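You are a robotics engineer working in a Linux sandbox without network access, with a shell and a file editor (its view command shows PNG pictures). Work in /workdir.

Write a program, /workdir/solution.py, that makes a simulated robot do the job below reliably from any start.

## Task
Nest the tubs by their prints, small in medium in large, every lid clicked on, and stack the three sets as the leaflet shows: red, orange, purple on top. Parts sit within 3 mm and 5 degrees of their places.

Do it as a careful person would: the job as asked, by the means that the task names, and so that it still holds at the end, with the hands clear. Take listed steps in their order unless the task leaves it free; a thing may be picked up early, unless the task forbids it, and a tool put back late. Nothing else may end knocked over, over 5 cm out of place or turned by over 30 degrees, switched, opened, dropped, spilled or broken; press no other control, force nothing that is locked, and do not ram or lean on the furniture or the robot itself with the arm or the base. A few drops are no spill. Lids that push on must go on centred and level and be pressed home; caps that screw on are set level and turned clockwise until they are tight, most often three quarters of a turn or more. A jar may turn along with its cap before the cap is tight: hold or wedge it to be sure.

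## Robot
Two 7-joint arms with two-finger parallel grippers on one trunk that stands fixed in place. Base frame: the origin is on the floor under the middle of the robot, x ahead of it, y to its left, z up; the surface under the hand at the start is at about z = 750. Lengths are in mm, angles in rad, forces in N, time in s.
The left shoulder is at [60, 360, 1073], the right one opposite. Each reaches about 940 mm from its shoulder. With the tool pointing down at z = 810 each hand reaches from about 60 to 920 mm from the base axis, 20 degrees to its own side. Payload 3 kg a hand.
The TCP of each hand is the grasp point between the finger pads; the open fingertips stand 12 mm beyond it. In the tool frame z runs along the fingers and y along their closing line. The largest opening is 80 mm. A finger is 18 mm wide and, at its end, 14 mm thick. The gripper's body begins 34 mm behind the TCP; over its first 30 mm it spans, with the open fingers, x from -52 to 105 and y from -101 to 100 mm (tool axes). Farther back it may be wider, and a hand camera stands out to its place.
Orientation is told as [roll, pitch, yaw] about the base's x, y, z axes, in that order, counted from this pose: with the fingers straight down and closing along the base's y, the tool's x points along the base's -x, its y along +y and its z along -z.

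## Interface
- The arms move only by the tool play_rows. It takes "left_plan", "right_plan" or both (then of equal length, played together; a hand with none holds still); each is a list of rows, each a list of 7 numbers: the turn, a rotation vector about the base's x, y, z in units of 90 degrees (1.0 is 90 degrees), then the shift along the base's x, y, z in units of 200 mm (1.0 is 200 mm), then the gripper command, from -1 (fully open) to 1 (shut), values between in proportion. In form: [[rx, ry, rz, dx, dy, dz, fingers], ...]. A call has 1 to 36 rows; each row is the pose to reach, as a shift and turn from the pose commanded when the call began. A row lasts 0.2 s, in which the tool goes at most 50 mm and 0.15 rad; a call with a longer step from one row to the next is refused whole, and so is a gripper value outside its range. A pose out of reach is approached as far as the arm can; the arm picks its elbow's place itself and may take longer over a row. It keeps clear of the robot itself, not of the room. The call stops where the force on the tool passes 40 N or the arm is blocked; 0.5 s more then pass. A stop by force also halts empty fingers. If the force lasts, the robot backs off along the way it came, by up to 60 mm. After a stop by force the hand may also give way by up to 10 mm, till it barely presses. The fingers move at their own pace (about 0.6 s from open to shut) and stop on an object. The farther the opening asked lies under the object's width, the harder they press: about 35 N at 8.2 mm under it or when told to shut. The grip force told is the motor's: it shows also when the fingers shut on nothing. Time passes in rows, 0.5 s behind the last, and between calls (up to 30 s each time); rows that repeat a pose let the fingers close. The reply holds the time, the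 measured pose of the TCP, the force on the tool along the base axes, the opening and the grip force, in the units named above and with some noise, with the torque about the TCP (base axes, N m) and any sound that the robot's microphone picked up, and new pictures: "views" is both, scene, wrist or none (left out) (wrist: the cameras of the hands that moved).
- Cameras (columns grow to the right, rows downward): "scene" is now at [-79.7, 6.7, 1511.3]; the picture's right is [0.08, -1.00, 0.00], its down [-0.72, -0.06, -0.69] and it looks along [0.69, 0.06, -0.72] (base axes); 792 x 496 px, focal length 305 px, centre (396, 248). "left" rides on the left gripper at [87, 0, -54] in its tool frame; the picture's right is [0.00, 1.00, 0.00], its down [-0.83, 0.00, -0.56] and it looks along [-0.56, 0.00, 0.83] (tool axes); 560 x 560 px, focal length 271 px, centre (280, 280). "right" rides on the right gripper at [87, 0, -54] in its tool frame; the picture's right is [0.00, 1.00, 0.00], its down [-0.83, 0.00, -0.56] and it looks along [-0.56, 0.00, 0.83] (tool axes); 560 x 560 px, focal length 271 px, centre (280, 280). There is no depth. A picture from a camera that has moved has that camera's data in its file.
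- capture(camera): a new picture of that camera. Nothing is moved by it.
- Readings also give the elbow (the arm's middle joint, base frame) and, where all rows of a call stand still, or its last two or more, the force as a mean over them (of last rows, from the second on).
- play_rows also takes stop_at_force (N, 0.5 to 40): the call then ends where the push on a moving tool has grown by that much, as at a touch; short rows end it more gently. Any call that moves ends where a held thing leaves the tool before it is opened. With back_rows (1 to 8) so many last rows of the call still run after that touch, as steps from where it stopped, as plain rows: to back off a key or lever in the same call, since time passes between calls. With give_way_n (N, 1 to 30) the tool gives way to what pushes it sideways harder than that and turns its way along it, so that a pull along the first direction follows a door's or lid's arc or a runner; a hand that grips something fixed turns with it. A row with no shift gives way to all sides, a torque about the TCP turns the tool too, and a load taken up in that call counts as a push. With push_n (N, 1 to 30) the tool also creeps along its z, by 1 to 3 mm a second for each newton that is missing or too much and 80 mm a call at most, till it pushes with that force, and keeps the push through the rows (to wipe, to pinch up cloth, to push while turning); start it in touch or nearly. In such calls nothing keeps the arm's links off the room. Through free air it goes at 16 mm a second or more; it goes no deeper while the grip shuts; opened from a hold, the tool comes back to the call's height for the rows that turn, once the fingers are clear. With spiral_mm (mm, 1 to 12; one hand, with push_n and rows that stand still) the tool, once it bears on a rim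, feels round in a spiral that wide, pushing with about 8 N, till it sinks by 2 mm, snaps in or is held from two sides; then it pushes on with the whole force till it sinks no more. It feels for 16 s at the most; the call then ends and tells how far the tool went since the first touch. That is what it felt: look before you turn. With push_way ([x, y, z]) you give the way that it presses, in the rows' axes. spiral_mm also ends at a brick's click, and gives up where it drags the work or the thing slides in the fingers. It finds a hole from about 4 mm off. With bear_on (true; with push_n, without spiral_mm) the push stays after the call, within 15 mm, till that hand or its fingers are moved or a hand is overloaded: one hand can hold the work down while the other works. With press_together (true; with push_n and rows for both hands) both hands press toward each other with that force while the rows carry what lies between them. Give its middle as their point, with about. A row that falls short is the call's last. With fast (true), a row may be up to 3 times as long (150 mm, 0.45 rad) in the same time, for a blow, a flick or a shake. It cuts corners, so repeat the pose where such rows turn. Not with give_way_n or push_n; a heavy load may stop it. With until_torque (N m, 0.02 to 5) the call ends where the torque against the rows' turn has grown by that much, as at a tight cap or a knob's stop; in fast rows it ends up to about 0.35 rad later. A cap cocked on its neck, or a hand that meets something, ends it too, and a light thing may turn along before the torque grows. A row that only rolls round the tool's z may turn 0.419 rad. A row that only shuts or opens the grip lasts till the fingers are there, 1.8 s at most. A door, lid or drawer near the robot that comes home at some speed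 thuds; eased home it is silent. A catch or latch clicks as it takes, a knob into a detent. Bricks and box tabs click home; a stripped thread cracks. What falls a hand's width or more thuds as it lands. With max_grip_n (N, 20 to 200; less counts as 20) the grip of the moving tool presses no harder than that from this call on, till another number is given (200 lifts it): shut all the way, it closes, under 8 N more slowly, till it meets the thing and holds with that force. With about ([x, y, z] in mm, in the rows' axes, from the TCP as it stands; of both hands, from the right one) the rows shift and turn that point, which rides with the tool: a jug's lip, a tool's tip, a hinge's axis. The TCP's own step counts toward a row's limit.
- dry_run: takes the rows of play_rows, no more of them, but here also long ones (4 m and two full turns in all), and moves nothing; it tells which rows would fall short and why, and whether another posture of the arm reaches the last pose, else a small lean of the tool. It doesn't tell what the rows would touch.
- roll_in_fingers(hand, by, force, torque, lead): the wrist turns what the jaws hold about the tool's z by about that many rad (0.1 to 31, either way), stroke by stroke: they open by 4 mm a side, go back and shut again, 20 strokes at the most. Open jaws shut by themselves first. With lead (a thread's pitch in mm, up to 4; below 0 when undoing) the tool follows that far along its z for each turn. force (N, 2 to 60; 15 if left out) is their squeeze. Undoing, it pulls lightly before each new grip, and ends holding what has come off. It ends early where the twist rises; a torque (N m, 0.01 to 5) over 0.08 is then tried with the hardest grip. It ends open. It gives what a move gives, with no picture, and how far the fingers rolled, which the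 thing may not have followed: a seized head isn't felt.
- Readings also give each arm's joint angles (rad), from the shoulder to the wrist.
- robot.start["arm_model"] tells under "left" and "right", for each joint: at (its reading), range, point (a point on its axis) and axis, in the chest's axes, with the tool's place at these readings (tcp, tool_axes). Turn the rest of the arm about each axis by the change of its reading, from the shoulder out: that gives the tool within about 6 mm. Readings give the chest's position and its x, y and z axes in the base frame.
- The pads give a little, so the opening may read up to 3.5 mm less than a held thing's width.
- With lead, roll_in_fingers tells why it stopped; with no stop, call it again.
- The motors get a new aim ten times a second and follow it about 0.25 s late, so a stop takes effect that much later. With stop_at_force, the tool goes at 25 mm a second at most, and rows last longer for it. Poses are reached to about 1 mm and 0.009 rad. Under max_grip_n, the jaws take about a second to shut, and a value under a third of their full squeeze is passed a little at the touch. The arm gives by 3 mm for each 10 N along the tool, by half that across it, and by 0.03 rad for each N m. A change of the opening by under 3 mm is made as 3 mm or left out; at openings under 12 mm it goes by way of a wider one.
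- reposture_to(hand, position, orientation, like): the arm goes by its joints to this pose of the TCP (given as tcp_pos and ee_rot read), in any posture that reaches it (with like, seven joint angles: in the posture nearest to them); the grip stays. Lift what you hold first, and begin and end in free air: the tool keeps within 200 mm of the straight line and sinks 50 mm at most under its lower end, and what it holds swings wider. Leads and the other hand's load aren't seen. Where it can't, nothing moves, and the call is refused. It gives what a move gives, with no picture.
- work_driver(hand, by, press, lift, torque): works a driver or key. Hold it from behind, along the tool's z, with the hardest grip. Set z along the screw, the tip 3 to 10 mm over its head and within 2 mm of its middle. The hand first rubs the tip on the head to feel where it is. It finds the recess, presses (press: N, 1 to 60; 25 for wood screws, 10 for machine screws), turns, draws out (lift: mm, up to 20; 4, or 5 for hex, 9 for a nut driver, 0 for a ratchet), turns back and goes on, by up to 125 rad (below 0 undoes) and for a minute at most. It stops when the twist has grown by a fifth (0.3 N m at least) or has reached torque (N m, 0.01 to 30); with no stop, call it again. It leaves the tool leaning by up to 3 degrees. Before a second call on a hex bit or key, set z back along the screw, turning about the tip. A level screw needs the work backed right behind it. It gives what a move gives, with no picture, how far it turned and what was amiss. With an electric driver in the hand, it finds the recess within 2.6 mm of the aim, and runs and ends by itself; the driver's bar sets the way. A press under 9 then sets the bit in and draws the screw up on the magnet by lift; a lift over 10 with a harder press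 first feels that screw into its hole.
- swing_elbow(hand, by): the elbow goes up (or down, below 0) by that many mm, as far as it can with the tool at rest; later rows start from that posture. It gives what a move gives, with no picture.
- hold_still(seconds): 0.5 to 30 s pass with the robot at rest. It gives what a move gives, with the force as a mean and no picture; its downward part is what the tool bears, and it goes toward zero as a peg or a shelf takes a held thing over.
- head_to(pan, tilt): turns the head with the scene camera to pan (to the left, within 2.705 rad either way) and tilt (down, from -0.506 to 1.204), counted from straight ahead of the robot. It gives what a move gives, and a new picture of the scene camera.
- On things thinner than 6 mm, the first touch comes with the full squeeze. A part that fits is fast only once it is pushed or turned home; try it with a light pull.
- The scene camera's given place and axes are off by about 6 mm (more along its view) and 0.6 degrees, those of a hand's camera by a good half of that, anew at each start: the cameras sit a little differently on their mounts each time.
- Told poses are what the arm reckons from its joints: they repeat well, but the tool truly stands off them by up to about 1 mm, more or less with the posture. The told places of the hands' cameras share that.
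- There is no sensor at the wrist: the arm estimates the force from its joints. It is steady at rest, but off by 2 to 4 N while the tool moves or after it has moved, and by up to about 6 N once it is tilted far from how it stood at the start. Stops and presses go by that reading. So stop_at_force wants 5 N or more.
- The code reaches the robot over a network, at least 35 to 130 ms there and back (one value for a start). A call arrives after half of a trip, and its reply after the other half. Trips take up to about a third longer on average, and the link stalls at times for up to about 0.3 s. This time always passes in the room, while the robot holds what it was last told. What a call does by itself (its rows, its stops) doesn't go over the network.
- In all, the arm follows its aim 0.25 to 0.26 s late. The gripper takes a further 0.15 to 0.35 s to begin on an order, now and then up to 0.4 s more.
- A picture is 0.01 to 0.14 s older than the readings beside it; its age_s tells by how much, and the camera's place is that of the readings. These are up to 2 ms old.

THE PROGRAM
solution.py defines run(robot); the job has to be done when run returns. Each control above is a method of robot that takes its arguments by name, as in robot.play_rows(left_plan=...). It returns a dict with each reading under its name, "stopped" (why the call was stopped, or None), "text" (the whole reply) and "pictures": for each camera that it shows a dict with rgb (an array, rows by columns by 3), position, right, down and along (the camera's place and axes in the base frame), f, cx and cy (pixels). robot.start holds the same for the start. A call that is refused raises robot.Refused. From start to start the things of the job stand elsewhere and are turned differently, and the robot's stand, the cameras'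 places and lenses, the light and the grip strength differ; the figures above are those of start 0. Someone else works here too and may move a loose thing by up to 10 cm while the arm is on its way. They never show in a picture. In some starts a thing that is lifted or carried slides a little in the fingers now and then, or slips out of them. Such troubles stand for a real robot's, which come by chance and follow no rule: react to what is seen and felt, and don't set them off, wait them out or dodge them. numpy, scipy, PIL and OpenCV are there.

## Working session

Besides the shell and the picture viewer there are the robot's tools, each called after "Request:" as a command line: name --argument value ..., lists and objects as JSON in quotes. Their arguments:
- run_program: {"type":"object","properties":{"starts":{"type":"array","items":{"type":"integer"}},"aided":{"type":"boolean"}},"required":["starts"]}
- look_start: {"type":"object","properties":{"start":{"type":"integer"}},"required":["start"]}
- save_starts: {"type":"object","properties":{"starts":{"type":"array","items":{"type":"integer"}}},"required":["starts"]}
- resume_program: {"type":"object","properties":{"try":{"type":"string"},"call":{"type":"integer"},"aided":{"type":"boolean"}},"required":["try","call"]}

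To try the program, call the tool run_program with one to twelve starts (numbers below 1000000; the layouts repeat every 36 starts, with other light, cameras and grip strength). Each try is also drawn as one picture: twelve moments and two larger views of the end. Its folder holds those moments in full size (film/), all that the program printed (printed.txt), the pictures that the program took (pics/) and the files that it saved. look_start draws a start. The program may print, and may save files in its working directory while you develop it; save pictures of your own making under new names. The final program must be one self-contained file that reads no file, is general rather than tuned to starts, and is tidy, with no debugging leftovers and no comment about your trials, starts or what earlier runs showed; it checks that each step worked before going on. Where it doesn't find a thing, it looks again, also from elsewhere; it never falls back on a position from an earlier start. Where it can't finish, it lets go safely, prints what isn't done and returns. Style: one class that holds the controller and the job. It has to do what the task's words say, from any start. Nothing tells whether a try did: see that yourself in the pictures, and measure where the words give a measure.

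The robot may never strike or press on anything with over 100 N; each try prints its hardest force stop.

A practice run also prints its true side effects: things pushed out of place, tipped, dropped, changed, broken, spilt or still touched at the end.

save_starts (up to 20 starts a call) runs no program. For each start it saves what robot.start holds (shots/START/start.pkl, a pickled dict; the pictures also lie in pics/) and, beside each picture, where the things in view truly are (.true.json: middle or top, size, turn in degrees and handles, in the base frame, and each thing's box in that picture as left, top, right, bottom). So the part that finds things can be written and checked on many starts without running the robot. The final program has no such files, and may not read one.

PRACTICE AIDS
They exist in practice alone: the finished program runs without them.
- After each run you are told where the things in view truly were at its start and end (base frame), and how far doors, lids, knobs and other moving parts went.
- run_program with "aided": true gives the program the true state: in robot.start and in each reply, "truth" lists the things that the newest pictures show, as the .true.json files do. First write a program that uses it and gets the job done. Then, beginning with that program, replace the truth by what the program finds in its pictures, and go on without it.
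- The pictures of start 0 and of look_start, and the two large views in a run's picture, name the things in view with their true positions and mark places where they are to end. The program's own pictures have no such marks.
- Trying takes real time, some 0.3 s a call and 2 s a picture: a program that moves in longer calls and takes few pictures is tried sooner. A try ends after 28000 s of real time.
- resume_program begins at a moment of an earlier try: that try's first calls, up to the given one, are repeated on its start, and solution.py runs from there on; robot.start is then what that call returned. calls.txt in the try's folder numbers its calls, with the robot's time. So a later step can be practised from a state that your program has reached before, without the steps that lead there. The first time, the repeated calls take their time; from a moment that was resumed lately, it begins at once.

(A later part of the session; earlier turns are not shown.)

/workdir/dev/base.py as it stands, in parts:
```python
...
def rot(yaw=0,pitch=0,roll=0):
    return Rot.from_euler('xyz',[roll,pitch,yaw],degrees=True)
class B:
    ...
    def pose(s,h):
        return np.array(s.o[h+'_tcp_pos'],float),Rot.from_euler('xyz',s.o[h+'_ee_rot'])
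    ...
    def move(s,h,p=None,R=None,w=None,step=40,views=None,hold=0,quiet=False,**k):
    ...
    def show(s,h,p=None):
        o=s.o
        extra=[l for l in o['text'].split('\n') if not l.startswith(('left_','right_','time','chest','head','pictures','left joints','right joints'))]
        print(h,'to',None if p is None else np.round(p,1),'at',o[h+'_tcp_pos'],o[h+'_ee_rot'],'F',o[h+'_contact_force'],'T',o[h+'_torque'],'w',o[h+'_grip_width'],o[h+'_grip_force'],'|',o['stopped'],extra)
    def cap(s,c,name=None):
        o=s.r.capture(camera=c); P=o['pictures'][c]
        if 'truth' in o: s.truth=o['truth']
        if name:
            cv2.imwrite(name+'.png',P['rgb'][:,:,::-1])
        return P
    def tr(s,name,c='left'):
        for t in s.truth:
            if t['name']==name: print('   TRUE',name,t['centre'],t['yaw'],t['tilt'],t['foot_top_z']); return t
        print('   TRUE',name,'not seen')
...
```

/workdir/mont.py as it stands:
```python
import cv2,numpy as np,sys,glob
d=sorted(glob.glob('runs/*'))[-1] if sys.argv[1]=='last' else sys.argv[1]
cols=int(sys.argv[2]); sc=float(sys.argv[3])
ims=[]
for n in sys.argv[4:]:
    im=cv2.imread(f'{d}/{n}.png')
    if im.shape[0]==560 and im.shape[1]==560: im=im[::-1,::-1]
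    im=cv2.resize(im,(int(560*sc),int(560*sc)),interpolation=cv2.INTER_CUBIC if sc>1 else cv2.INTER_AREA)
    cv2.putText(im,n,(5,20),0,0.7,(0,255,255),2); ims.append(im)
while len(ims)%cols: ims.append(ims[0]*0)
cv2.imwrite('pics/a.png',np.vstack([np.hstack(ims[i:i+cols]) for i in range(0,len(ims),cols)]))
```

View /workdir/pics/a.png

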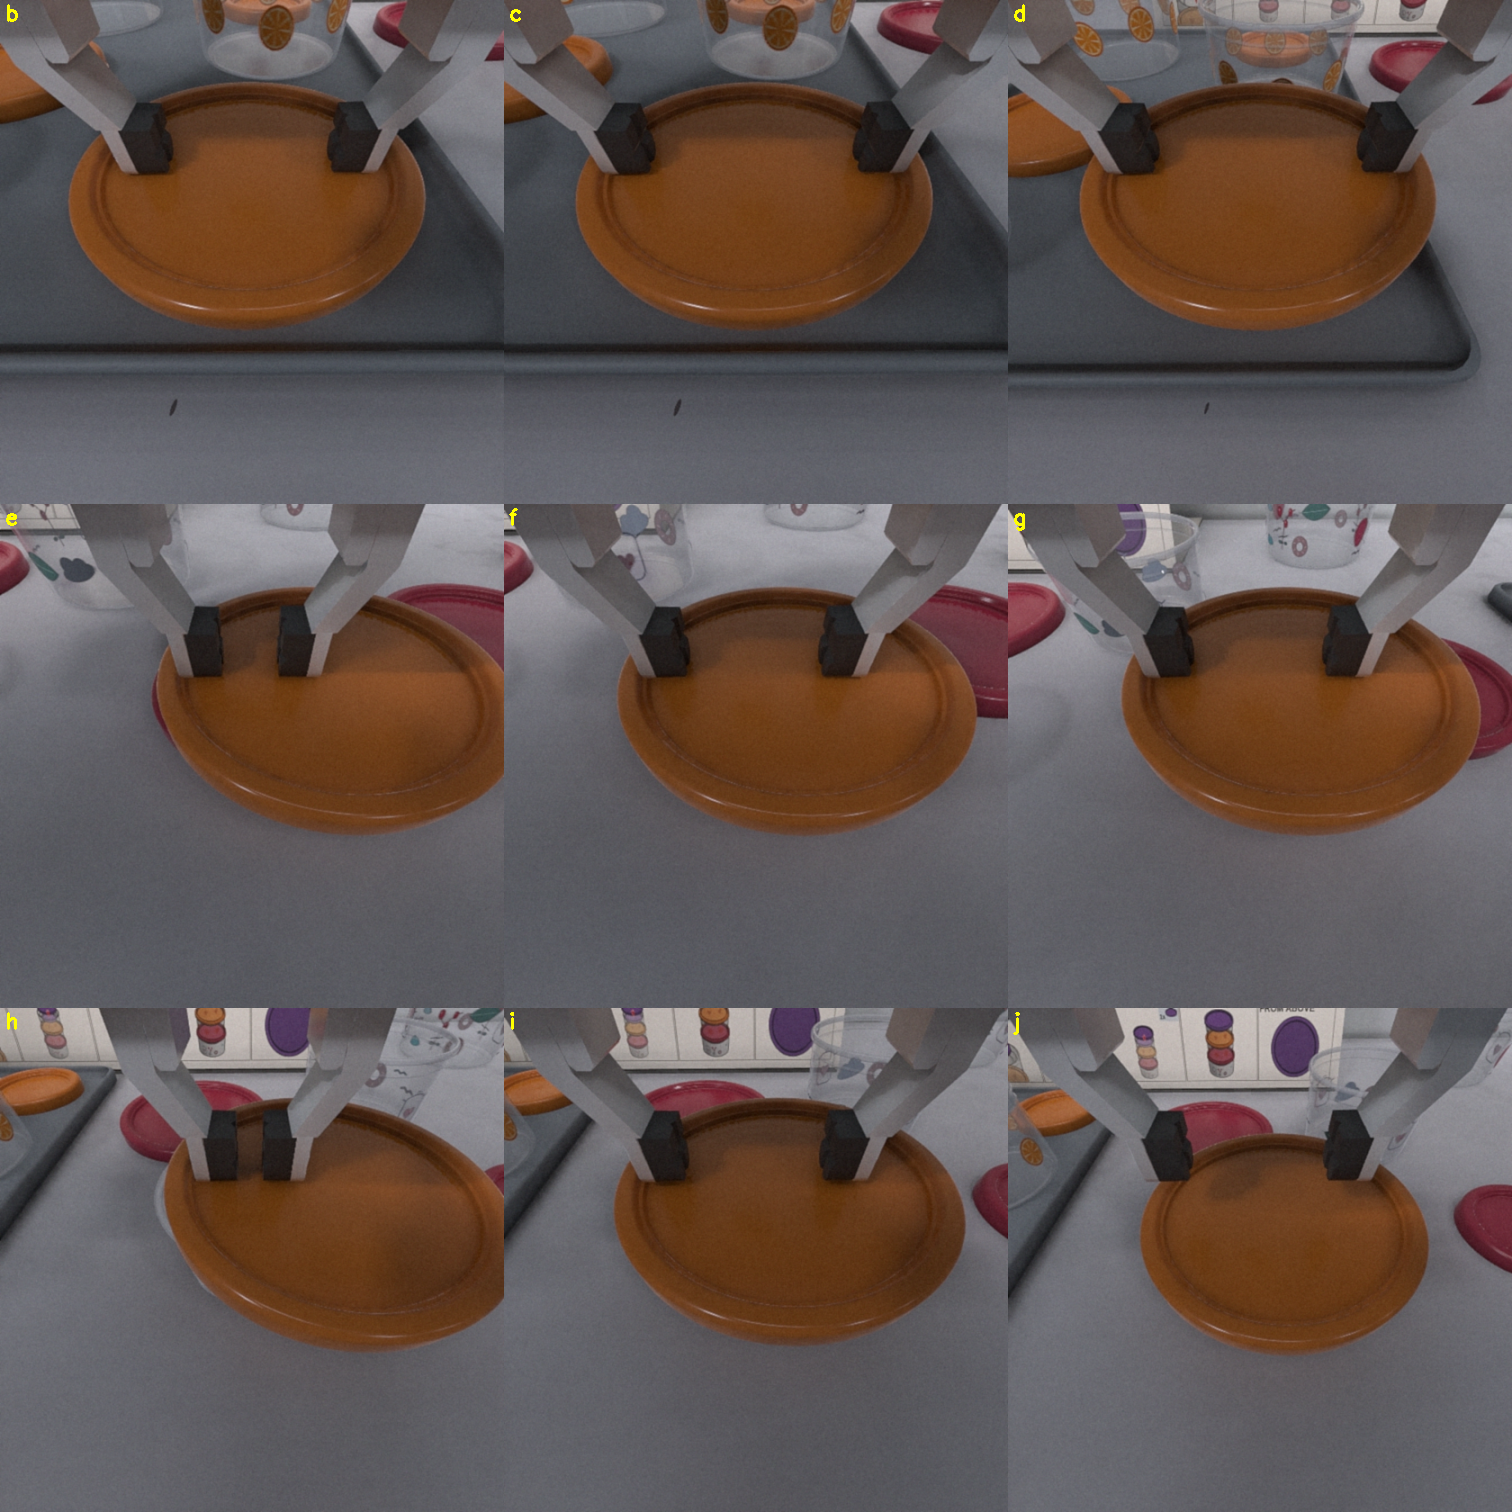

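```bash
cd /workdir; python3 - <<'E'
s=open('dev/base.py').read()
s=s.replace("o['stopped'],extra)","(o['stopped'] or '')[:90],[e for e in extra if not e.startswith(('stopped','stops so'))])")
open('dev/base.py','w').write(s)
E
cat dev/base.py > solution.py; cat >> solution.py <<'E'
def trial(b,h,name,x,y,z,w0,ws):
    b.move(h,[x,y,880],w=w0,quiet=True); b.move(h,[x,y,z+40],quiet=True)
    for w in ws:
        print('---',name,w)
        b.move(h,[x,y,z+0.5],step=4,hold=2,quiet=True)
        b.move(h,w=w,hold=4)
        b.move(h,[x,y,z+15],step=5); b.cap(h); t=b.tr(name)
        b.move(h,[x,y,z+0.5],step=4,quiet=True); b.move(h,w=w0,hold=3,quiet=True)
        b.move(h,[x,y,z+15],step=5,quiet=True); b.cap(h); t=b.tr(name)
        x,y=t['centre'][:2]
        if t['foot_top_z'][0]>760: print('STUCK'); return False
    b.move(h,[x,y,880],quiet=True)
    return True
def run(robot):
    b=B(robot)
    trial(b,'left','large orange lid',506,433,772.3,62,[71,72,73,74,75,76,77,78])
    trial(b,'right','medium lid',617,-66,767.3,43,[52,53,54,55,56,57,58,59])
E
```

```text
(no output)
```

Request:
run_program --starts '[0]' --aided true

```text
start 0: the program ran to its end; ended at 161 s after 134 calls; force stops 0; side effects: none; picture: runs/006_start0/film.png
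truly, at the start (base frame, mm): large printed tub middle [855.0, -15.0, 784.0], turned 15.0 degrees; medium printed tub middle [696.0, 132.0, 778.0], turned -94.0 degrees; small printed tub middle [556.0, 219.0, 772.0], turned -23.0 degrees; large orange print tub middle [716.0, 561.0, 789.0], turned -90.0 degrees; medium orange print tub middle [631.0, 419.0, 783.0], turned -90.0 degrees; small orange print tub middle [485.0, 579.0, 777.0], turned -90.0 degrees; large grape print tub middle [677.0, -354.0, 789.0], turned -89.0 degrees; medium grape print tub middle [589.0, -214.0, 783.0], turned -89.0 degrees; small grape print tub middle [447.0, -377.0, 777.0], turned -89.0 degrees; large lid middle [694.0, 266.0, 755.0], turned -94.0 degrees; medium lid middle [617.0, -66.0, 755.0], turned -94.0 degrees; small lid middle [581.0, 47.0, 755.0], turned -91.0 degrees; large orange lid middle [506.0, 433.0, 760.0], turned -90.0 degrees; medium orange lid middle [592.0, 569.0, 760.0], turned -90.0 degrees; small orange lid middle [734.0, 417.0, 760.0], turned -90.0 degrees; large purple lid middle [465.0, -231.0, 760.0], turned -89.0 degrees
truly, at the end (base frame, mm): large printed tub middle [855.0, -15.0, 784.0], turned 15.0 degrees; medium printed tub middle [696.0, 132.0, 778.0], turned -94.0 degrees; small printed tub middle [556.0, 219.0, 772.0], turned -23.0 degrees; large orange print tub middle [716.0, 561.0, 789.0], turned -90.0 degrees; medium orange print tub middle [631.0, 419.0, 783.0], turned -90.0 degrees; small orange print tub middle [485.0, 579.0, 777.0], turned -90.0 degrees; large grape print tub middle [677.0, -354.0, 789.0], turned -89.0 degrees; medium grape print tub middle [589.0, -214.0, 783.0], turned -89.0 degrees; small grape print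 tub middle [447.0, -377.0, 777.0], turned -89.0 degrees; large lid middle [694.0, 266.0, 755.0], turned -94.0 degrees; medium lid middle [617.0, -58.0, 755.0], turned -96.0 degrees; small lid middle [581.0, 47.0, 755.0], turned -91.0 degrees; large orange lid middle [510.0, 428.0, 760.0], turned -86.0 degrees; medium orange lid middle [592.0, 569.0, 760.0], turned -90.0 degrees; small orange lid middle [734.0, 417.0, 760.0], turned -90.0 degrees; large purple lid middle [465.0, -231.0, 760.0], turned -89.0 degrees
0, 759.0]
--- medium lid 54
right to [617.  -65.  767.8] at [616.6, -64.9, 767.9] [-0.002, 0.0, 0.0] F [-2.9, -0.2, 0.1] T [0.08, -0.28, -0.02] w 54.0 0.0 |  []
right to [617.  -65.  782.3] at [616.2, -64.8, 782.8] [-0.002, 0.0, 0.0] F [-1.8, -1.5, -3.6] T [0.18, -0.18, -0.14] w 54.0 0.1 |  []
   TRUE medium lid [617.0, -64.0, 755.0] -94.0 0 [750.0, 759.0]
   TRUE medium lid [617.0, -64.0, 755.0] -95.0 0 [750.0, 759.0]
--- medium lid 55
right to [617.  -64.  767.8] at [617.2, -63.5, 767.8] [-0.002, 0.0, 0.0] F [-2.6, -1.3, 1.2] T [0.16, -0.2, 0.07] w 54.6 0.0 |  []
right to [617.  -64.  782.3] at [616.5, -63.5, 782.4] [-0.002, 0.0, 0.0] F [-1.8, 0.1, -2.8] T [-0.07, -0.18, 0.14] w 54.6 0.0 |  []
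   TRUE medium lid [616.0, -63.0, 769.0] -95.0 0 [765.0, 774.0]
   TRUE medium lid [617.0, -63.0, 755.0] -95.0 0 [750.0, 759.0]
--- medium lid 56
right to [617.  -63.  767.8] at [616.9, -63.1, 767.9] [-0.002, 0.0, 0.0] F [-2.0, -0.1, 2.1] T [0.13, -0.24, 0.12] w 55.4 0.0 |  []
right to [617.  -63.  782.3] at [616.1, -63.4, 782.2] [-0.002, 0.0, 0.0] F [-1.7, 0.3, -1.2] T [0.14, -0.17, 0.01] w 55.4 0.1 |  []
   TRUE medium lid [616.0, -62.0, 769.0] -95.0 0 [764.0, 774.0]
   TRUE medium lid [616.0, -62.0, 755.0] -95.0 0 [750.0, 759.0]
--- medium lid 57
right to [616.  -62.  767.8] at [615.6, -61.8, 767.9] [-0.002, -0.002, 0.0] F [-0.3, -0.8, 2.6] T [0.02, -0.15, -0.02] w 55.4 0.1 |  []
right to [616.  -62.  782.3] at [616.0, -61.9, 782.2] [-0.002, 0.0, 0.0] F [-1.4, 0.0, -2.1] T [-0.11, -0.17, 0.04] w 55.4 0.0 |  []
   TRUE medium lid [617.0, -61.0, 769.0] -95.0 0 [764.0, 774.0]
   TRUE medium lid [616.0, -61.0, 755.0] -95.0 0 [750.0, 759.0]
--- medium lid 58
right to [616.  -61.  767.8] at [615.6, -60.3, 767.8] [-0.002, -0.002, 0.0] F [-2.1, -0.3, 0.0] T [0.11, -0.11, -0.03] w 55.9 0.1 |  []
right to [616.  -61.  782.3] at [615.9, -60.5, 782.4] [-0.002, -0.002, 0.0] F [-2.8, 1.1, -2.4] T [-0.02, -0.28, -0.05] w 55.9 0.0 |  []
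   TRUE medium lid [617.0, -59.0, 769.0] -96.0 0 [764.0, 774.0]
   TRUE medium lid [617.0, -59.0, 755.0] -96.0 0 [750.0, 759.0]
--- medium lid 59
right to [617.  -59.  767.8] at [617.0, -58.9, 768.0] [-0.002, -0.002, 0.002] F [-2.6, -1.3, 1.3] T [0.13, -0.31, -0.03] w 56.2 0.0 |  []
right to [617.  -59.  782.3] at [616.6, -59.0, 782.3] [-0.002, -0.002, 0.002] F [-0.4, 1.0, -2.7] T [-0.08, -0.15, -0.15] w 56.2 0.1 |  []
   TRUE medium lid [616.0, -58.0, 769.0] -96.0 0 [764.0, 774.0]
   TRUE medium lid [617.0, -58.0, 755.0] -96.0 0 [750.0, 759.0]
```

```bash
cd /workdir; cat $(ls -d runs/* | tail -1)/printed.txt | sed 's/to \[[^]]*\] //' | cut -c1-130
```

```text
--- large orange lid 71
left at [505.5, 432.7, 773.0] [0.0, 0.0, 0.0] F [0.4, 0.0, 0.8] T [-0.05, 0.19, 0.05] w 71.0 0.1 |  []
left at [506.3, 433.1, 786.9] [0.0, 0.0, 0.0] F [1.2, -2.4, -1.1] T [0.1, 0.26, 0.06] w 71.0 0.1 |  []
   TRUE large orange lid [506.0, 433.0, 760.0] -90.0 0 [755.0, 764.0]
   TRUE large orange lid [506.0, 433.0, 760.0] -90.0 0 [755.0, 764.0]
--- large orange lid 72
left at [506.2, 432.6, 773.0] [0.0, 0.0, 0.0] F [0.7, 0.6, 0.6] T [0.04, 0.1, 0.01] w 72.0 0.0 |  []
left at [505.7, 432.9, 787.6] [0.0, 0.0, 0.0] F [1.3, 0.8, -0.3] T [-0.07, 0.31, -0.12] w 72.0 0.2 |  []
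   TRUE large orange lid [506.0, 433.0, 760.0] -90.0 0 [755.0, 764.0]
   TRUE large orange lid [506.0, 433.0, 760.0] -90.0 0 [755.0, 764.0]
--- large orange lid 73
left at [506.5, 432.6, 772.2] [0.0, 0.0, 0.0] F [0.7, -0.6, 1.2] T [0.09, 0.24, 0.05] w 73.0 0.1 |  []
left at [506.2, 432.8, 787.1] [0.0, 0.001, 0.0] F [2.3, -2.5, 0.2] T [0.12, 0.46, -0.16] w 73.0 0.0 |  []
   TRUE large orange lid [506.0, 433.0, 760.0] -90.0 0 [755.0, 764.0]
   TRUE large orange lid [506.0, 433.0, 760.0] -90.0 0 [755.0, 764.0]
--- large orange lid 74
left at [506.1, 432.6, 773.1] [0.0, 0.001, 0.0] F [1.0, 0.4, 0.6] T [-0.05, 0.23, 0.06] w 74.0 0.0 |  []
left at [505.9, 432.7, 787.4] [0.0, 0.001, 0.0] F [1.6, 0.8, -0.2] T [-0.16, 0.2, -0.2] w 74.0 0.1 |  []
   TRUE large orange lid [506.0, 433.0, 760.0] -90.0 0 [755.0, 764.0]
   TRUE large orange lid [506.0, 432.0, 760.0] -90.0 0 [755.0, 764.0]
--- large orange lid 75
left at [506.4, 432.4, 773.1] [0.0, 0.001, 0.0] F [1.3, 0.2, 1.0] T [-0.21, 0.23, 0.04] w 74.8 0.0 |  []
left at [506.0, 431.4, 787.3] [0.0, 0.001, 0.0] F [0.4, -0.4, -2.0] T [-0.07, 0.02, -0.11] w 74.8 0.0 |  []
   TRUE large orange lid [506.0, 431.0, 774.0] -90.0 0 [769.0, 779.0]
   TRUE large orange lid [506.0, 432.0, 760.0] -90.0 0 [755.0, 764.0]
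--- large orange lid 76
left at [505.9, 431.9, 772.6] [0.0, 0.001, 0.0] F [0.6, 0.5, 0.7] T [-0.25, 0.06, -0.02] w 75.3 0.1 |  []
left at [505.8, 431.9, 786.9] [0.0, 0.001, 0.0] F [-0.5, 0.2, -0.1] T [-0.02, 0.09, 0.04] w 75.3 0.0 |  []
   TRUE large orange lid [506.0, 432.0, 774.0] -90.0 0 [769.0, 779.0]
   TRUE large orange lid [507.0, 432.0, 760.0] -90.0 0 [755.0, 764.0]
--- large orange lid 77
left at [507.0, 431.7, 772.6] [0.0, 0.001, 0.0] F [2.4, -0.5, 1.2] T [0.16, 0.42, -0.01] w 75.8 0.1 |  []
left at [506.9, 432.0, 786.7] [0.0, 0.001, 0.0] F [2.2, 0.7, -1.4] T [-0.27, 0.18, -0.15] w 75.8 0.0 |  []
   TRUE large orange lid [506.0, 431.0, 774.0] -90.0 0 [769.0, 779.0]
   TRUE large orange lid [510.0, 428.0, 760.0] -86.0 0 [755.0, 764.0]
--- large orange lid 78
left at [510.3, 428.2, 773.0] [0.0, 0.001, 0.0] F [1.3, 1.6, 1.7] T [-0.34, 0.37, -0.1] w 75.8 0.1 |  []
left at [510.3, 428.2, 787.3] [0.0, 0.001, 0.0] F [-0.2, 0.6, -1.0] T [0.1, 0.13, -0.06] w 75.9 0.0 |  []
   TRUE large orange lid [510.0, 428.0, 774.0] -86.0 0 [769.0, 779.0]
   TRUE large orange lid [510.0, 428.0, 760.0] -86.0 0 [755.0, 764.0]
--- medium lid 52
right at [616.8, -65.7, 768.0] [-0.002, 0.0, 0.0] F [-2.0, -0.3, 0.2] T [0.06, -0.17, 0.07] w 52.0 0.0 |  []
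right at [617.0, -65.8, 781.8] [-0.002, 0.0, 0.0] F [-1.5, -0.4, -0.7] T [0.03, -0.14, 0.14] w 52.0 0.1 |  []
   TRUE medium lid [617.0, -66.0, 755.0] -94.0 0 [750.0, 759.0]
   TRUE medium lid [617.0, -66.0, 755.0] -94.0 0 [750.0, 759.0]
--- medium lid 53
right at [616.7, -65.9, 767.4] [-0.002, 0.0, 0.0] F [-0.5, 0.4, 2.0] T [-0.05, -0.11, 0.06] w 52.9 0.1 |  []
right at [616.5, -65.9, 782.4] [-0.002, 0.0, 0.0] F [-0.2, 0.9, -1.7] T [-0.05, 0.03, 0.09] w 52.9 0.1 |  []
   TRUE medium lid [617.0, -65.0, 755.0] -94.0 0 [750.0, 759.0]
   TRUE medium lid [617.0, -65.0, 755.0] -94.0 0 [750.0, 759.0]
--- medium lid 54
right at [616.6, -64.9, 767.9] [-0.002, 0.0, 0.0] F [-2.9, -0.2, 0.1] T [0.08, -0.28, -0.02] w 54.0 0.0 |  []
right at [616.2, -64.8, 782.8] [-0.002, 0.0, 0.0] F [-1.8, -1.5, -3.6] T [0.18, -0.18, -0.14] w 54.0 0.1 |  []
   TRUE medium lid [617.0, -64.0, 755.0] -94.0 0 [750.0, 759.0]
   TRUE medium lid [617.0, -64.0, 755.0] -95.0 0 [750.0, 759.0]
--- medium lid 55
right at [617.2, -63.5, 767.8] [-0.002, 0.0, 0.0] F [-2.6, -1.3, 1.2] T [0.16, -0.2, 0.07] w 54.6 0.0 |  []
right at [616.5, -63.5, 782.4] [-0.002, 0.0, 0.0] F [-1.8, 0.1, -2.8] T [-0.07, -0.18, 0.14] w 54.6 0.0 |  []
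   TRUE medium lid [616.0, -63.0, 769.0] -95.0 0 [765.0, 774.0]
   TRUE medium lid [617.0, -63.0, 755.0] -95.0 0 [750.0, 759.0]
--- medium lid 56
right at [616.9, -63.1, 767.9] [-0.002, 0.0, 0.0] F [-2.0, -0.1, 2.1] T [0.13, -0.24, 0.12] w 55.4 0.0 |  []
right at [616.1, -63.4, 782.2] [-0.002, 0.0, 0.0] F [-1.7, 0.3, -1.2] T [0.14, -0.17, 0.01] w 55.4 0.1 |  []
   TRUE medium lid [616.0, -62.0, 769.0] -95.0 0 [764.0, 774.0]
   TRUE medium lid [616.0, -62.0, 755.0] -95.0 0 [750.0, 759.0]
--- medium lid 57
right at [615.6, -61.8, 767.9] [-0.002, -0.002, 0.0] F [-0.3, -0.8, 2.6] T [0.02, -0.15, -0.02] w 55.4 0.1 |  []
right at [616.0, -61.9, 782.2] [-0.002, 0.0, 0.0] F [-1.4, 0.0, -2.1] T [-0.11, -0.17, 0.04] w 55.4 0.0 |  []
   TRUE medium lid [617.0, -61.0, 769.0] -95.0 0 [764.0, 774.0]
   TRUE medium lid [616.0, -61.0, 755.0] -95.0 0 [750.0, 759.0]
--- medium lid 58
right at [615.6, -60.3, 767.8] [-0.002, -0.002, 0.0] F [-2.1, -0.3, 0.0] T [0.11, -0.11, -0.03] w 55.9 0.1 |  []
right at [615.9, -60.5, 782.4] [-0.002, -0.002, 0.0] F [-2.8, 1.1, -2.4] T [-0.02, -0.28, -0.05] w 55.9 0.0 |  []
   TRUE medium lid [617.0, -59.0, 769.0] -96.0 0 [764.0, 774.0]
   TRUE medium lid [617.0, -59.0, 755.0] -96.0 0 [750.0, 759.0]
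--- medium lid 59
right at [617.0, -58.9, 768.0] [-0.002, -0.002, 0.002] F [-2.6, -1.3, 1.3] T [0.13, -0.31, -0.03] w 56.2 0.0 |  []
right at [616.6, -59.0, 782.3] [-0.002, -0.002, 0.002] F [-0.4, 1.0, -2.7] T [-0.08, -0.15, -0.15] w 56.2 0.1 |  []
   TRUE medium lid [616.0, -58.0, 769.0] -96.0 0 [764.0, 774.0]
   TRUE medium lid [617.0, -58.0, 755.0] -96.0 0 [750.0, 759.0]
```

```bash
cd /workdir; cat dev/base.py > solution.py; cat >> solution.py <<'E'
def trial(b,h,name,x,y,z,w0,w1,foot):
    b.move(h,[b.cmd[h][0][0],b.cmd[h][0][1],900],quiet=True)
    b.move(h,[x,y,900],w=w0,quiet=True); b.move(h,[x,y,z+35],quiet=True)
    b.move(h,[x,y,z],step=4,hold=2,stop_at_force=8)
    res=[]
    for w in np.arange(w0+4,w1,1.0):
        b.move(h,w=w,hold=4,quiet=True); m=b.o[h+'_grip_width']; res.append((float(w),m))
        if m<w-0.75: break
        b.move(h,w=w-5,hold=1,quiet=True)
    print(name,z,res)
    b.move(h,[x,y,z+15],step=5); b.cap(h,name.replace(' ','_')+str(int(z))); t=b.tr(name)
    b.move(h,[x,y,z+0.5],step=4,quiet=True); b.move(h,w=w0,hold=3,quiet=True)
    b.move(h,[x,y,z+35],step=5,quiet=True); b.cap(h); t=b.tr(name)
    b.move(h,[x,y,900],quiet=True)
def run(robot):
    b=B(robot)
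    trial(b,'left','small printed tub',556,219,794+4,28,48,750)
    trial(b,'left','small printed tub',556,219,794-6,24,48,750)
    trial(b,'left','medium printed tub',696,132,806+4,52,72,750)
    trial(b,'left','medium printed tub',696,132,806-6,46,72,750)
    trial(b,'left','small lid',581,47,767.8,24,36,750)
    b.move('left',[500,400,1000])
    trial(b,'right','large grape print tub',677,-354,823-6,66,80.5,750)
    trial(b,'right','large grape print tub',677,-354,823-14,62,80.5,750)
E
```

```text
(no output)
```

Request:
run_program --starts '[0]' --aided true

```text
start 0: the program ran to its end; ended at 255 s after 173 calls; force stops 0; side effects: none; picture: runs/007_start0/film.png
truly, at the start (base frame, mm): large printed tub middle [855.0, -15.0, 784.0], turned 15.0 degrees; medium printed tub middle [696.0, 132.0, 778.0], turned -94.0 degrees; small printed tub middle [556.0, 219.0, 772.0], turned -23.0 degrees; large orange print tub middle [716.0, 561.0, 789.0], turned -90.0 degrees; medium orange print tub middle [631.0, 419.0, 783.0], turned -90.0 degrees; small orange print tub middle [485.0, 579.0, 777.0], turned -90.0 degrees; large grape print tub middle [677.0, -354.0, 789.0], turned -89.0 degrees; medium grape print tub middle [589.0, -214.0, 783.0], turned -89.0 degrees; small grape print tub middle [447.0, -377.0, 777.0], turned -89.0 degrees; large lid middle [694.0, 266.0, 755.0], turned -94.0 degrees; medium lid middle [617.0, -66.0, 755.0], turned -94.0 degrees; small lid middle [581.0, 47.0, 755.0], turned -91.0 degrees; large orange lid middle [506.0, 433.0, 760.0], turned -90.0 degrees; medium orange lid middle [592.0, 569.0, 760.0], turned -90.0 degrees; small orange lid middle [734.0, 417.0, 760.0], turned -90.0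 degrees; large purple lid middle [465.0, -231.0, 760.0], turned -89.0 degrees
truly, at the end (base frame, mm): large printed tub middle [855.0, -15.0, 784.0], turned 15.0 degrees; medium printed tub middle [696.0, 131.0, 778.0], turned -94.0 degrees; small printed tub middle [556.0, 219.0, 772.0], turned -24.0 degrees; large orange print tub middle [716.0, 561.0, 789.0], turned -90.0 degrees; medium orange print tub middle [631.0, 419.0, 783.0], turned -90.0 degrees; small orange print tub middle [485.0, 579.0, 777.0], turned -90.0 degrees; large grape print tub middle [677.0, -353.0, 789.0], turned -90.0 degrees; medium grape print tub middle [589.0, -214.0, 783.0], turned -89.0 degrees; small grape print tub middle [447.0, -377.0, 777.0], turned -89.0 degrees; large lid middle [694.0, 266.0, 755.0], turned -94.0 degrees; medium lid middle [617.0, -66.0, 755.0], turned -94.0 degrees; small lid middle [582.0, 47.0, 755.0], turned -91.0 degrees; large orange lid middle [506.0, 433.0, 760.0], turned -90.0 degrees; medium orange lid middle [592.0, 569.0, 760.0], turned -90.0 degrees; small orange lid middle [734.0, 417.0, 760.0], turned -90.0 degrees; large purple lid middle [465.0, -231.0, 760.0], turned -89.0 degrees
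 F [0.4, 0.7, -0.6] T [-0.21, 0.19, -0.22] w 59.2 0.1 |  []
   TRUE medium printed tub [696.0, 132.0, 793.0] -94.0 0 [765.0, 821.0]
   TRUE medium printed tub [696.0, 132.0, 778.0] -94.0 0 [750.0, 806.0]
left to [696. 132. 800.] at [696.1, 132.2, 800.0] [0.002, 0.0, 0.002] F [3.0, 1.4, -0.3] T [-0.25, 0.3, 0.15] w 46.2 0.0 |  []
medium printed tub 800 [(50.0, 50.2), (51.0, 51.1), (52.0, 52.2), (53.0, 53.2), (54.0, 54.1), (55.0, 55.2), (56.0, 56.2), (57.0, 57.1), (58.0, 57.4), (59.0, 57.9)]
left to [696. 132. 815.] at [696.2, 132.5, 814.4] [0.0, 0.0, 0.002] F [2.3, 0.5, -0.2] T [-0.17, 0.21, 0.02] w 57.9 0.1 |  []
   TRUE medium printed tub [696.0, 132.0, 792.0] -94.0 0 [764.0, 820.0]
   TRUE medium printed tub [696.0, 131.0, 778.0] -94.0 0 [750.0, 806.0]
left to [581.   47.  767.8] at [580.6, 46.8, 767.7] [0.0, 0.0, 0.002] F [1.6, 0.2, 0.7] T [-0.01, 0.03, 0.13] w 24.1 0.1 |  []
small lid 767.8 [(28.0, 28.1), (29.0, 29.1), (30.0, 30.0), (31.0, 30.4), (32.0, 31.3), (33.0, 31.6)]
left to [581.   47.  782.8] at [581.3, 47.5, 782.6] [0.0, 0.001, 0.002] F [-0.8, -0.6, -0.1] T [-0.07, 0.11, 0.03] w 31.6 0.1 |  []
   TRUE small lid [582.0, 47.0, 770.0] -91.0 0 [765.0, 774.0]
   TRUE small lid [582.0, 47.0, 755.0] -91.0 0 [750.0, 759.0]
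left to [ 500.  400. 1000.] at [499.3, 400.4, 1000.3] [-0.002, -0.001, 0.0] F [1.3, -0.9, 0.8] T [-0.09, 0.21, -0.08] w 23.7 0.1 |  []
right to [ 677. -354.  817.] at [677.2, -353.8, 817.9] [-0.002, 0.0, 0.0] F [-1.9, -0.9, 0.2] T [0.16, -0.18, 0.02] w 66.0 0.1 |  []
large grape print tub 817 [(70.0, 70.0), (71.0, 71.0), (72.0, 72.0), (73.0, 73.0), (74.0, 74.0), (75.0, 75.0), (76.0, 76.0), (77.0, 77.0), (78.0, 77.5), (79.0, 78.0)]
right to [ 677. -354.  832.] at [677.2, -353.9, 831.9] [-0.002, 0.0, 0.0] F [-0.7, -1.2, -2.8] T [0.23, -0.06, -0.08] w 78.0 0.1 |  []
   TRUE large grape print tub [676.0, -353.0, 804.0] -90.0 0 [770.0, 838.0]
   TRUE large grape print tub [677.0, -353.0, 789.0] -90.0 0 [755.0, 823.0]
right to [ 677. -354.  809.] at [676.8, -353.8, 809.2] [-0.002, 0.0, 0.0] F [-1.7, 0.5, 1.5] T [-0.09, -0.07, 0.0] w 61.9 0.0 |  []
large grape print tub 809 [(66.0, 66.0), (67.0, 67.0), (68.0, 68.0), (69.0, 68.8), (70.0, 69.5), (71.0, 68.8)]
right to [ 677. -354.  824.] at [676.5, -353.8, 824.1] [-0.002, 0.0, 0.0] F [0.0, 1.1, -2.9] T [-0.07, -0.02, -0.04] w 71.4 0.1 |  []
   TRUE large grape print tub [677.0, -353.0, 789.0] -90.0 0 [755.0, 823.0]
   TRUE large grape print tub [677.0, -353.0, 789.0] -90.0 0 [755.0, 823.0]
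```

```bash
cd /workdir; cat $(ls -d runs/* | tail -1)/printed.txt | sed 's/to \[[^]]*\] //' | cut -c1-330; d=$(ls -d runs/* | tail -1); python3 mont.py last 4 0.85 $(cd $d; ls *_*.png | sed 's/.png//')
```

```text
left at [555.8, 218.9, 797.9] [0.003, -0.002, 0.002] F [2.6, 0.3, 0.0] T [0.04, 0.46, 0.2] w 28.3 0.0 |  []
small printed tub 798 [(32.0, 32.4), (33.0, 33.4), (34.0, 34.4), (35.0, 35.2), (36.0, 35.5), (37.0, 35.9)]
left at [555.8, 219.0, 812.6] [0.003, -0.002, 0.002] F [1.0, 0.8, -0.4] T [-0.06, 0.04, -0.07] w 35.9 0.0 |  []
   TRUE small printed tub [556.0, 219.0, 787.0] -24.0 0 [765.0, 809.0]
   TRUE small printed tub [556.0, 219.0, 772.0] -24.0 0 [750.0, 794.0]
left at [556.0, 218.9, 788.0] [0.002, 0.002, 0.0] F [1.1, 1.8, 1.0] T [-0.25, 0.2, -0.04] w 23.8 0.1 |  []
small printed tub 788 [(28.0, 27.8), (29.0, 28.8), (30.0, 29.8), (31.0, 30.8), (32.0, 31.8), (33.0, 32.9), (34.0, 33.8), (35.0, 34.0)]
left at [555.7, 219.0, 802.8] [0.002, 0.0, 0.002] F [1.9, 1.7, -2.0] T [-0.31, 0.33, 0.09] w 34.0 0.1 |  []
   TRUE small printed tub [556.0, 219.0, 787.0] -24.0 0 [765.0, 809.0]
   TRUE small printed tub [556.0, 219.0, 772.0] -24.0 0 [750.0, 794.0]
left at [696.2, 132.1, 810.4] [0.002, 0.002, 0.002] F [1.6, 1.0, 0.1] T [-0.28, 0.34, 0.02] w 52.0 0.0 |  []
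medium printed tub 810 [(56.0, 56.1), (57.0, 57.1), (58.0, 58.0), (59.0, 58.8), (60.0, 59.2)]
left at [695.7, 132.2, 824.9] [0.002, 0.002, 0.002] F [0.4, 0.7, -0.6] T [-0.21, 0.19, -0.22] w 59.2 0.1 |  []
   TRUE medium printed tub [696.0, 132.0, 793.0] -94.0 0 [765.0, 821.0]
   TRUE medium printed tub [696.0, 132.0, 778.0] -94.0 0 [750.0, 806.0]
left at [696.1, 132.2, 800.0] [0.002, 0.0, 0.002] F [3.0, 1.4, -0.3] T [-0.25, 0.3, 0.15] w 46.2 0.0 |  []
medium printed tub 800 [(50.0, 50.2), (51.0, 51.1), (52.0, 52.2), (53.0, 53.2), (54.0, 54.1), (55.0, 55.2), (56.0, 56.2), (57.0, 57.1), (58.0, 57.4), (59.0, 57.9)]
left at [696.2, 132.5, 814.4] [0.0, 0.0, 0.002] F [2.3, 0.5, -0.2] T [-0.17, 0.21, 0.02] w 57.9 0.1 |  []
   TRUE medium printed tub [696.0, 132.0, 792.0] -94.0 0 [764.0, 820.0]
   TRUE medium printed tub [696.0, 131.0, 778.0] -94.0 0 [750.0, 806.0]
left at [580.6, 46.8, 767.7] [0.0, 0.0, 0.002] F [1.6, 0.2, 0.7] T [-0.01, 0.03, 0.13] w 24.1 0.1 |  []
small lid 767.8 [(28.0, 28.1), (29.0, 29.1), (30.0, 30.0), (31.0, 30.4), (32.0, 31.3), (33.0, 31.6)]
left at [581.3, 47.5, 782.6] [0.0, 0.001, 0.002] F [-0.8, -0.6, -0.1] T [-0.07, 0.11, 0.03] w 31.6 0.1 |  []
   TRUE small lid [582.0, 47.0, 770.0] -91.0 0 [765.0, 774.0]
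   TRUE small lid [582.0, 47.0, 755.0] -91.0 0 [750.0, 759.0]
left at [499.3, 400.4, 1000.3] [-0.002, -0.001, 0.0] F [1.3, -0.9, 0.8] T [-0.09, 0.21, -0.08] w 23.7 0.1 |  []
right at [677.2, -353.8, 817.9] [-0.002, 0.0, 0.0] F [-1.9, -0.9, 0.2] T [0.16, -0.18, 0.02] w 66.0 0.1 |  []
large grape print tub 817 [(70.0, 70.0), (71.0, 71.0), (72.0, 72.0), (73.0, 73.0), (74.0, 74.0), (75.0, 75.0), (76.0, 76.0), (77.0, 77.0), (78.0, 77.5), (79.0, 78.0)]
right at [677.2, -353.9, 831.9] [-0.002, 0.0, 0.0] F [-0.7, -1.2, -2.8] T [0.23, -0.06, -0.08] w 78.0 0.1 |  []
   TRUE large grape print tub [676.0, -353.0, 804.0] -90.0 0 [770.0, 838.0]
   TRUE large grape print tub [677.0, -353.0, 789.0] -90.0 0 [755.0, 823.0]
right at [676.8, -353.8, 809.2] [-0.002, 0.0, 0.0] F [-1.7, 0.5, 1.5] T [-0.09, -0.07, 0.0] w 61.9 0.0 |  []
large grape print tub 809 [(66.0, 66.0), (67.0, 67.0), (68.0, 68.0), (69.0, 68.8), (70.0, 69.5), (71.0, 68.8)]
right at [676.5, -353.8, 824.1] [-0.002, 0.0, 0.0] F [0.0, 1.1, -2.9] T [-0.07, -0.02, -0.04] w 71.4 0.1 |  []
   TRUE large grape print tub [677.0, -353.0, 789.0] -90.0 0 [755.0, 823.0]
   TRUE large grape print tub [677.0, -353.0, 789.0] -90.0 0 [755.0, 823.0]
```

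View /workdir/pics/a.png

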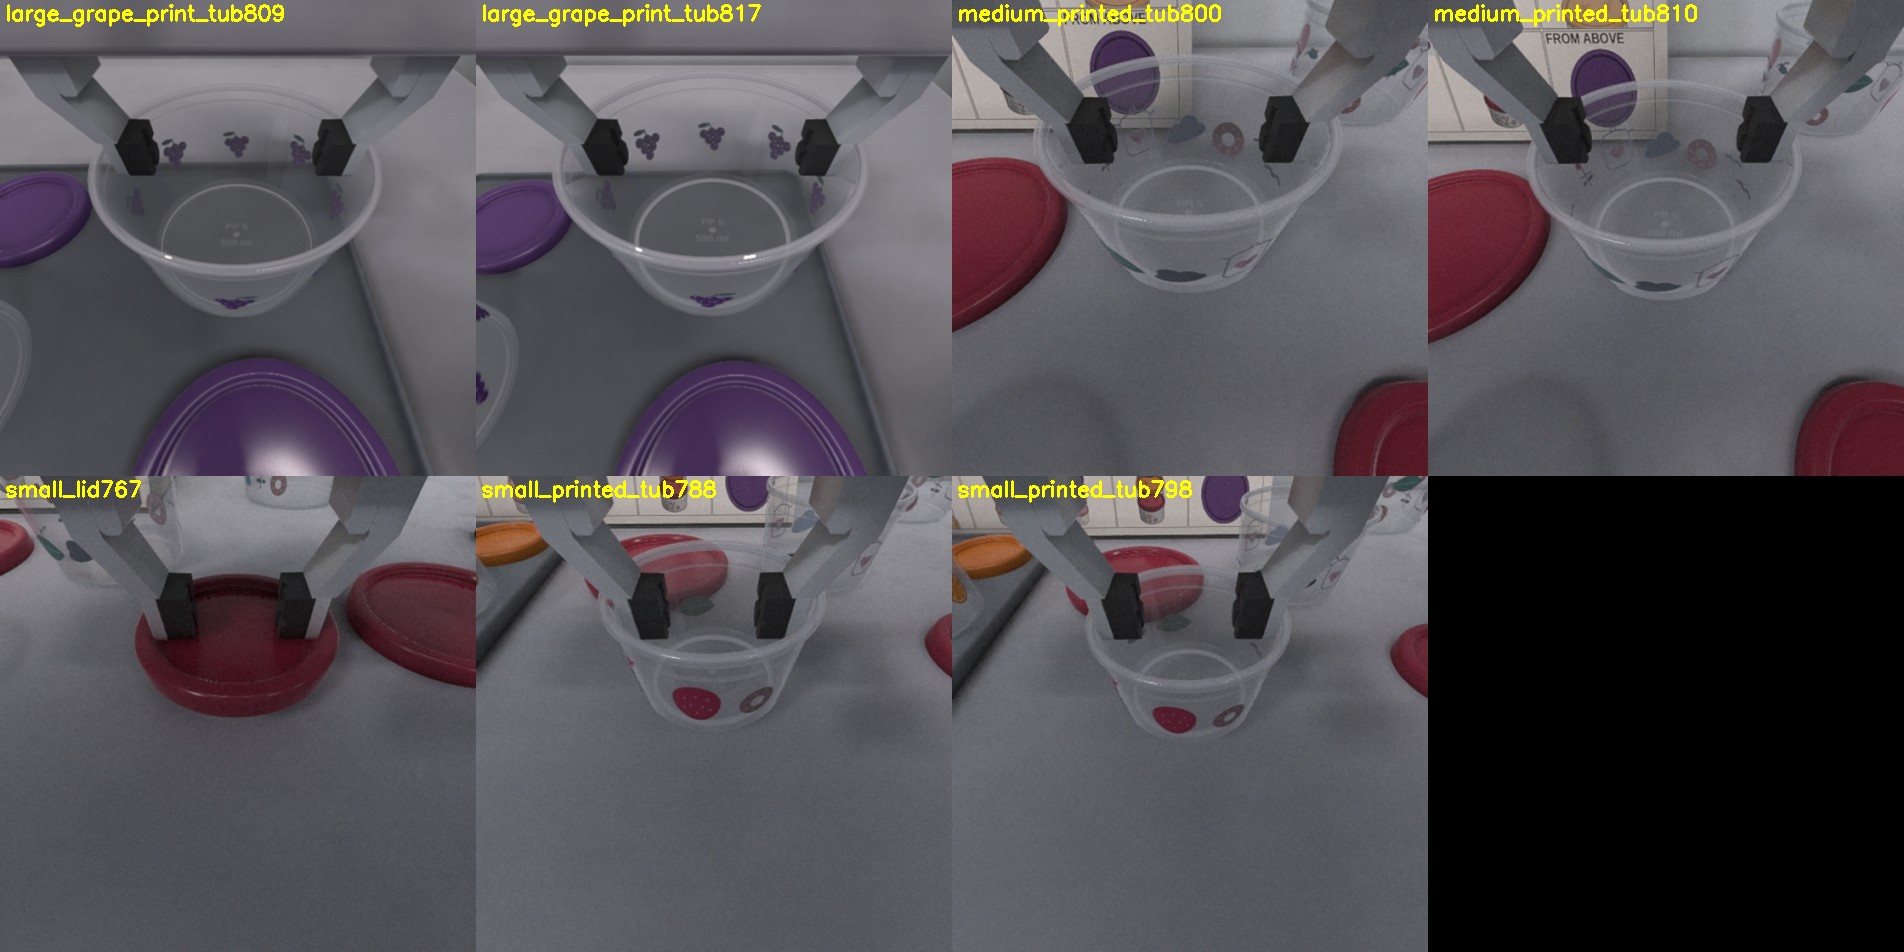

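```bash
cd /workdir; cat >> dev/base.py <<'E'
    def exact(s,h,p,R=None,tol=0.3,n=4):
        p=np.array(p,float)
        s.move(h,p,R,quiet=True)
        for i in range(n):
            e=p-s.pose(h)[0]
            if np.linalg.norm(e[:2])<tol: break
            s.move(h,s.cmd[h][0]+e*0.7,quiet=True)
        print('  exact',i,np.round(e,1))
    def where(s,h,name):
        s.cap(h); return s.tr(name)
E
cat > dev/exp1.py <<'E'
HT={'large':68,'medium':56,'small':44}
TW={'large':77.5,'medium':57.4,'small':33.9}
LW={'large':74.4,'medium':54.3,'small':30.3}
def up(b,h,z):
    p=b.cmd[h][0]; b.move(h,[p[0],p[1],z],quiet=True)
def pick(b,h,name,xy,foot,safe=930):
    size=name.split()[0]; lid='lid' in name
    w=(LW if lid else TW)[size]
    z=foot+17.8 if lid else foot+HT[size]-3
    b.move(h,[*xy,safe],rot(),w=w-14,quiet=True)
    b.exact(h,[*xy,z+25])
    b.move(h,[*xy,z],step=4,stop_at_force=8)
    b.move(h,w=w+1.6,hold=4)
    up(b,h,safe); b.where(h,name)
    return w
def put(b,h,name,xy,foot,w,press=0,safe=930,tag=None):
    size=name.split()[0]; lid='lid' in name
    z=foot+17.8 if lid else foot+HT[size]-3
    b.move(h,[*xy,safe],quiet=True)
    b.exact(h,[*xy,z+(25 if lid else HT[size]+20)])
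    b.move(h,[*xy,z+8],step=5,stop_at_force=8)
    b.move(h,[*xy,z-6],step=1,stop_at_force=6); b.where(h,name)
    if press:
        for f in (8,12,16,20,25,30):
            b.move(h,hold=4,push_n=f); b.where(h,name)
    b.move(h,w=w-10,hold=3)
    p=b.cmd[h][0]; b.move(h,p+[0,0,25],step=6,quiet=True)
    b.move(h,p+[25,0,70],quiet=True)
    b.cap(h,tag or name.replace(' ','_')); b.tr(name)
    up(b,h,safe)
def fetch(b,h,c,S):
    sh=np.array([60,-360.]); u=np.array(c)-sh; u/=np.linalg.norm(u); a=np.degrees(np.arctan2(u[1],u[0]))
    def R(t): return rot(a)*rot(0,-t)*rot(-90)
    g=np.array([*(np.array(c)-u*54),812]); ax=R(20).apply([0,0,-1])
    b.move(h,g-ax*120,R(20),w=30)
    b.move(h,g-ax*30)
    b.move(h,g,step=4,stop_at_force=8); b.cap(h,'f0')
    b.move(h,w=0,hold=6,max_grip_n=20); b.cap(h,'f1'); b.tr('large printed tub')
    b.move(h,g-ax*90,step=15); b.cap(h,'f2'); b.tr('large printed tub')
    q=np.array([*(np.array(S)-u*54),900])
    b.move(h,q,R(5));  b.cap(h,'f3'); b.tr('large printed tub')
    b.move(h,q-[0,0,75],step=15)
    b.move(h,q-[0,0,95],step=1.5,stop_at_force=6); b.cap(h,'f4'); b.tr('large printed tub')
    b.move(h,w=25,hold=3)
    up(b,h,900); b.move(h,[S[0]+30,S[1],900],rot()); b.cap(h,'f5'); return b.tr('large printed tub')
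def run(robot):
    b=B(robot)
    b.move('left',[450,400,1000],quiet=True)
    t=fetch(b,'right',(855,-15),(420,40)); S=t['centre'][:2]
    b.move('right',[450,-350,1000],quiet=True)
    h='left'
    w=pick(b,h,'medium printed tub',(696,132),750); put(b,h,'medium printed tub',S,752,w)
    w=pick(b,h,'small printed tub',(556,219),750); put(b,h,'small printed tub',S,754,w)
    w=pick(b,h,'small lid',(581,47),750); put(b,h,'small lid',S,754+44-7,w,1)
    w=pick(b,h,'medium lid',(617,-66),750); put(b,h,'medium lid',S,752+56-7,w,1)
    w=pick(b,h,'large lid',(694,266),750); put(b,h,'large lid',S,750+68-7,w,1)
    w=pick(b,h,'large orange print tub',(716,561),755,safe=950); put(b,h,'large orange print tub',S,816,w,safe=980)
E
cat dev/base.py dev/exp1.py > solution.py
```

```text
(no output)
```

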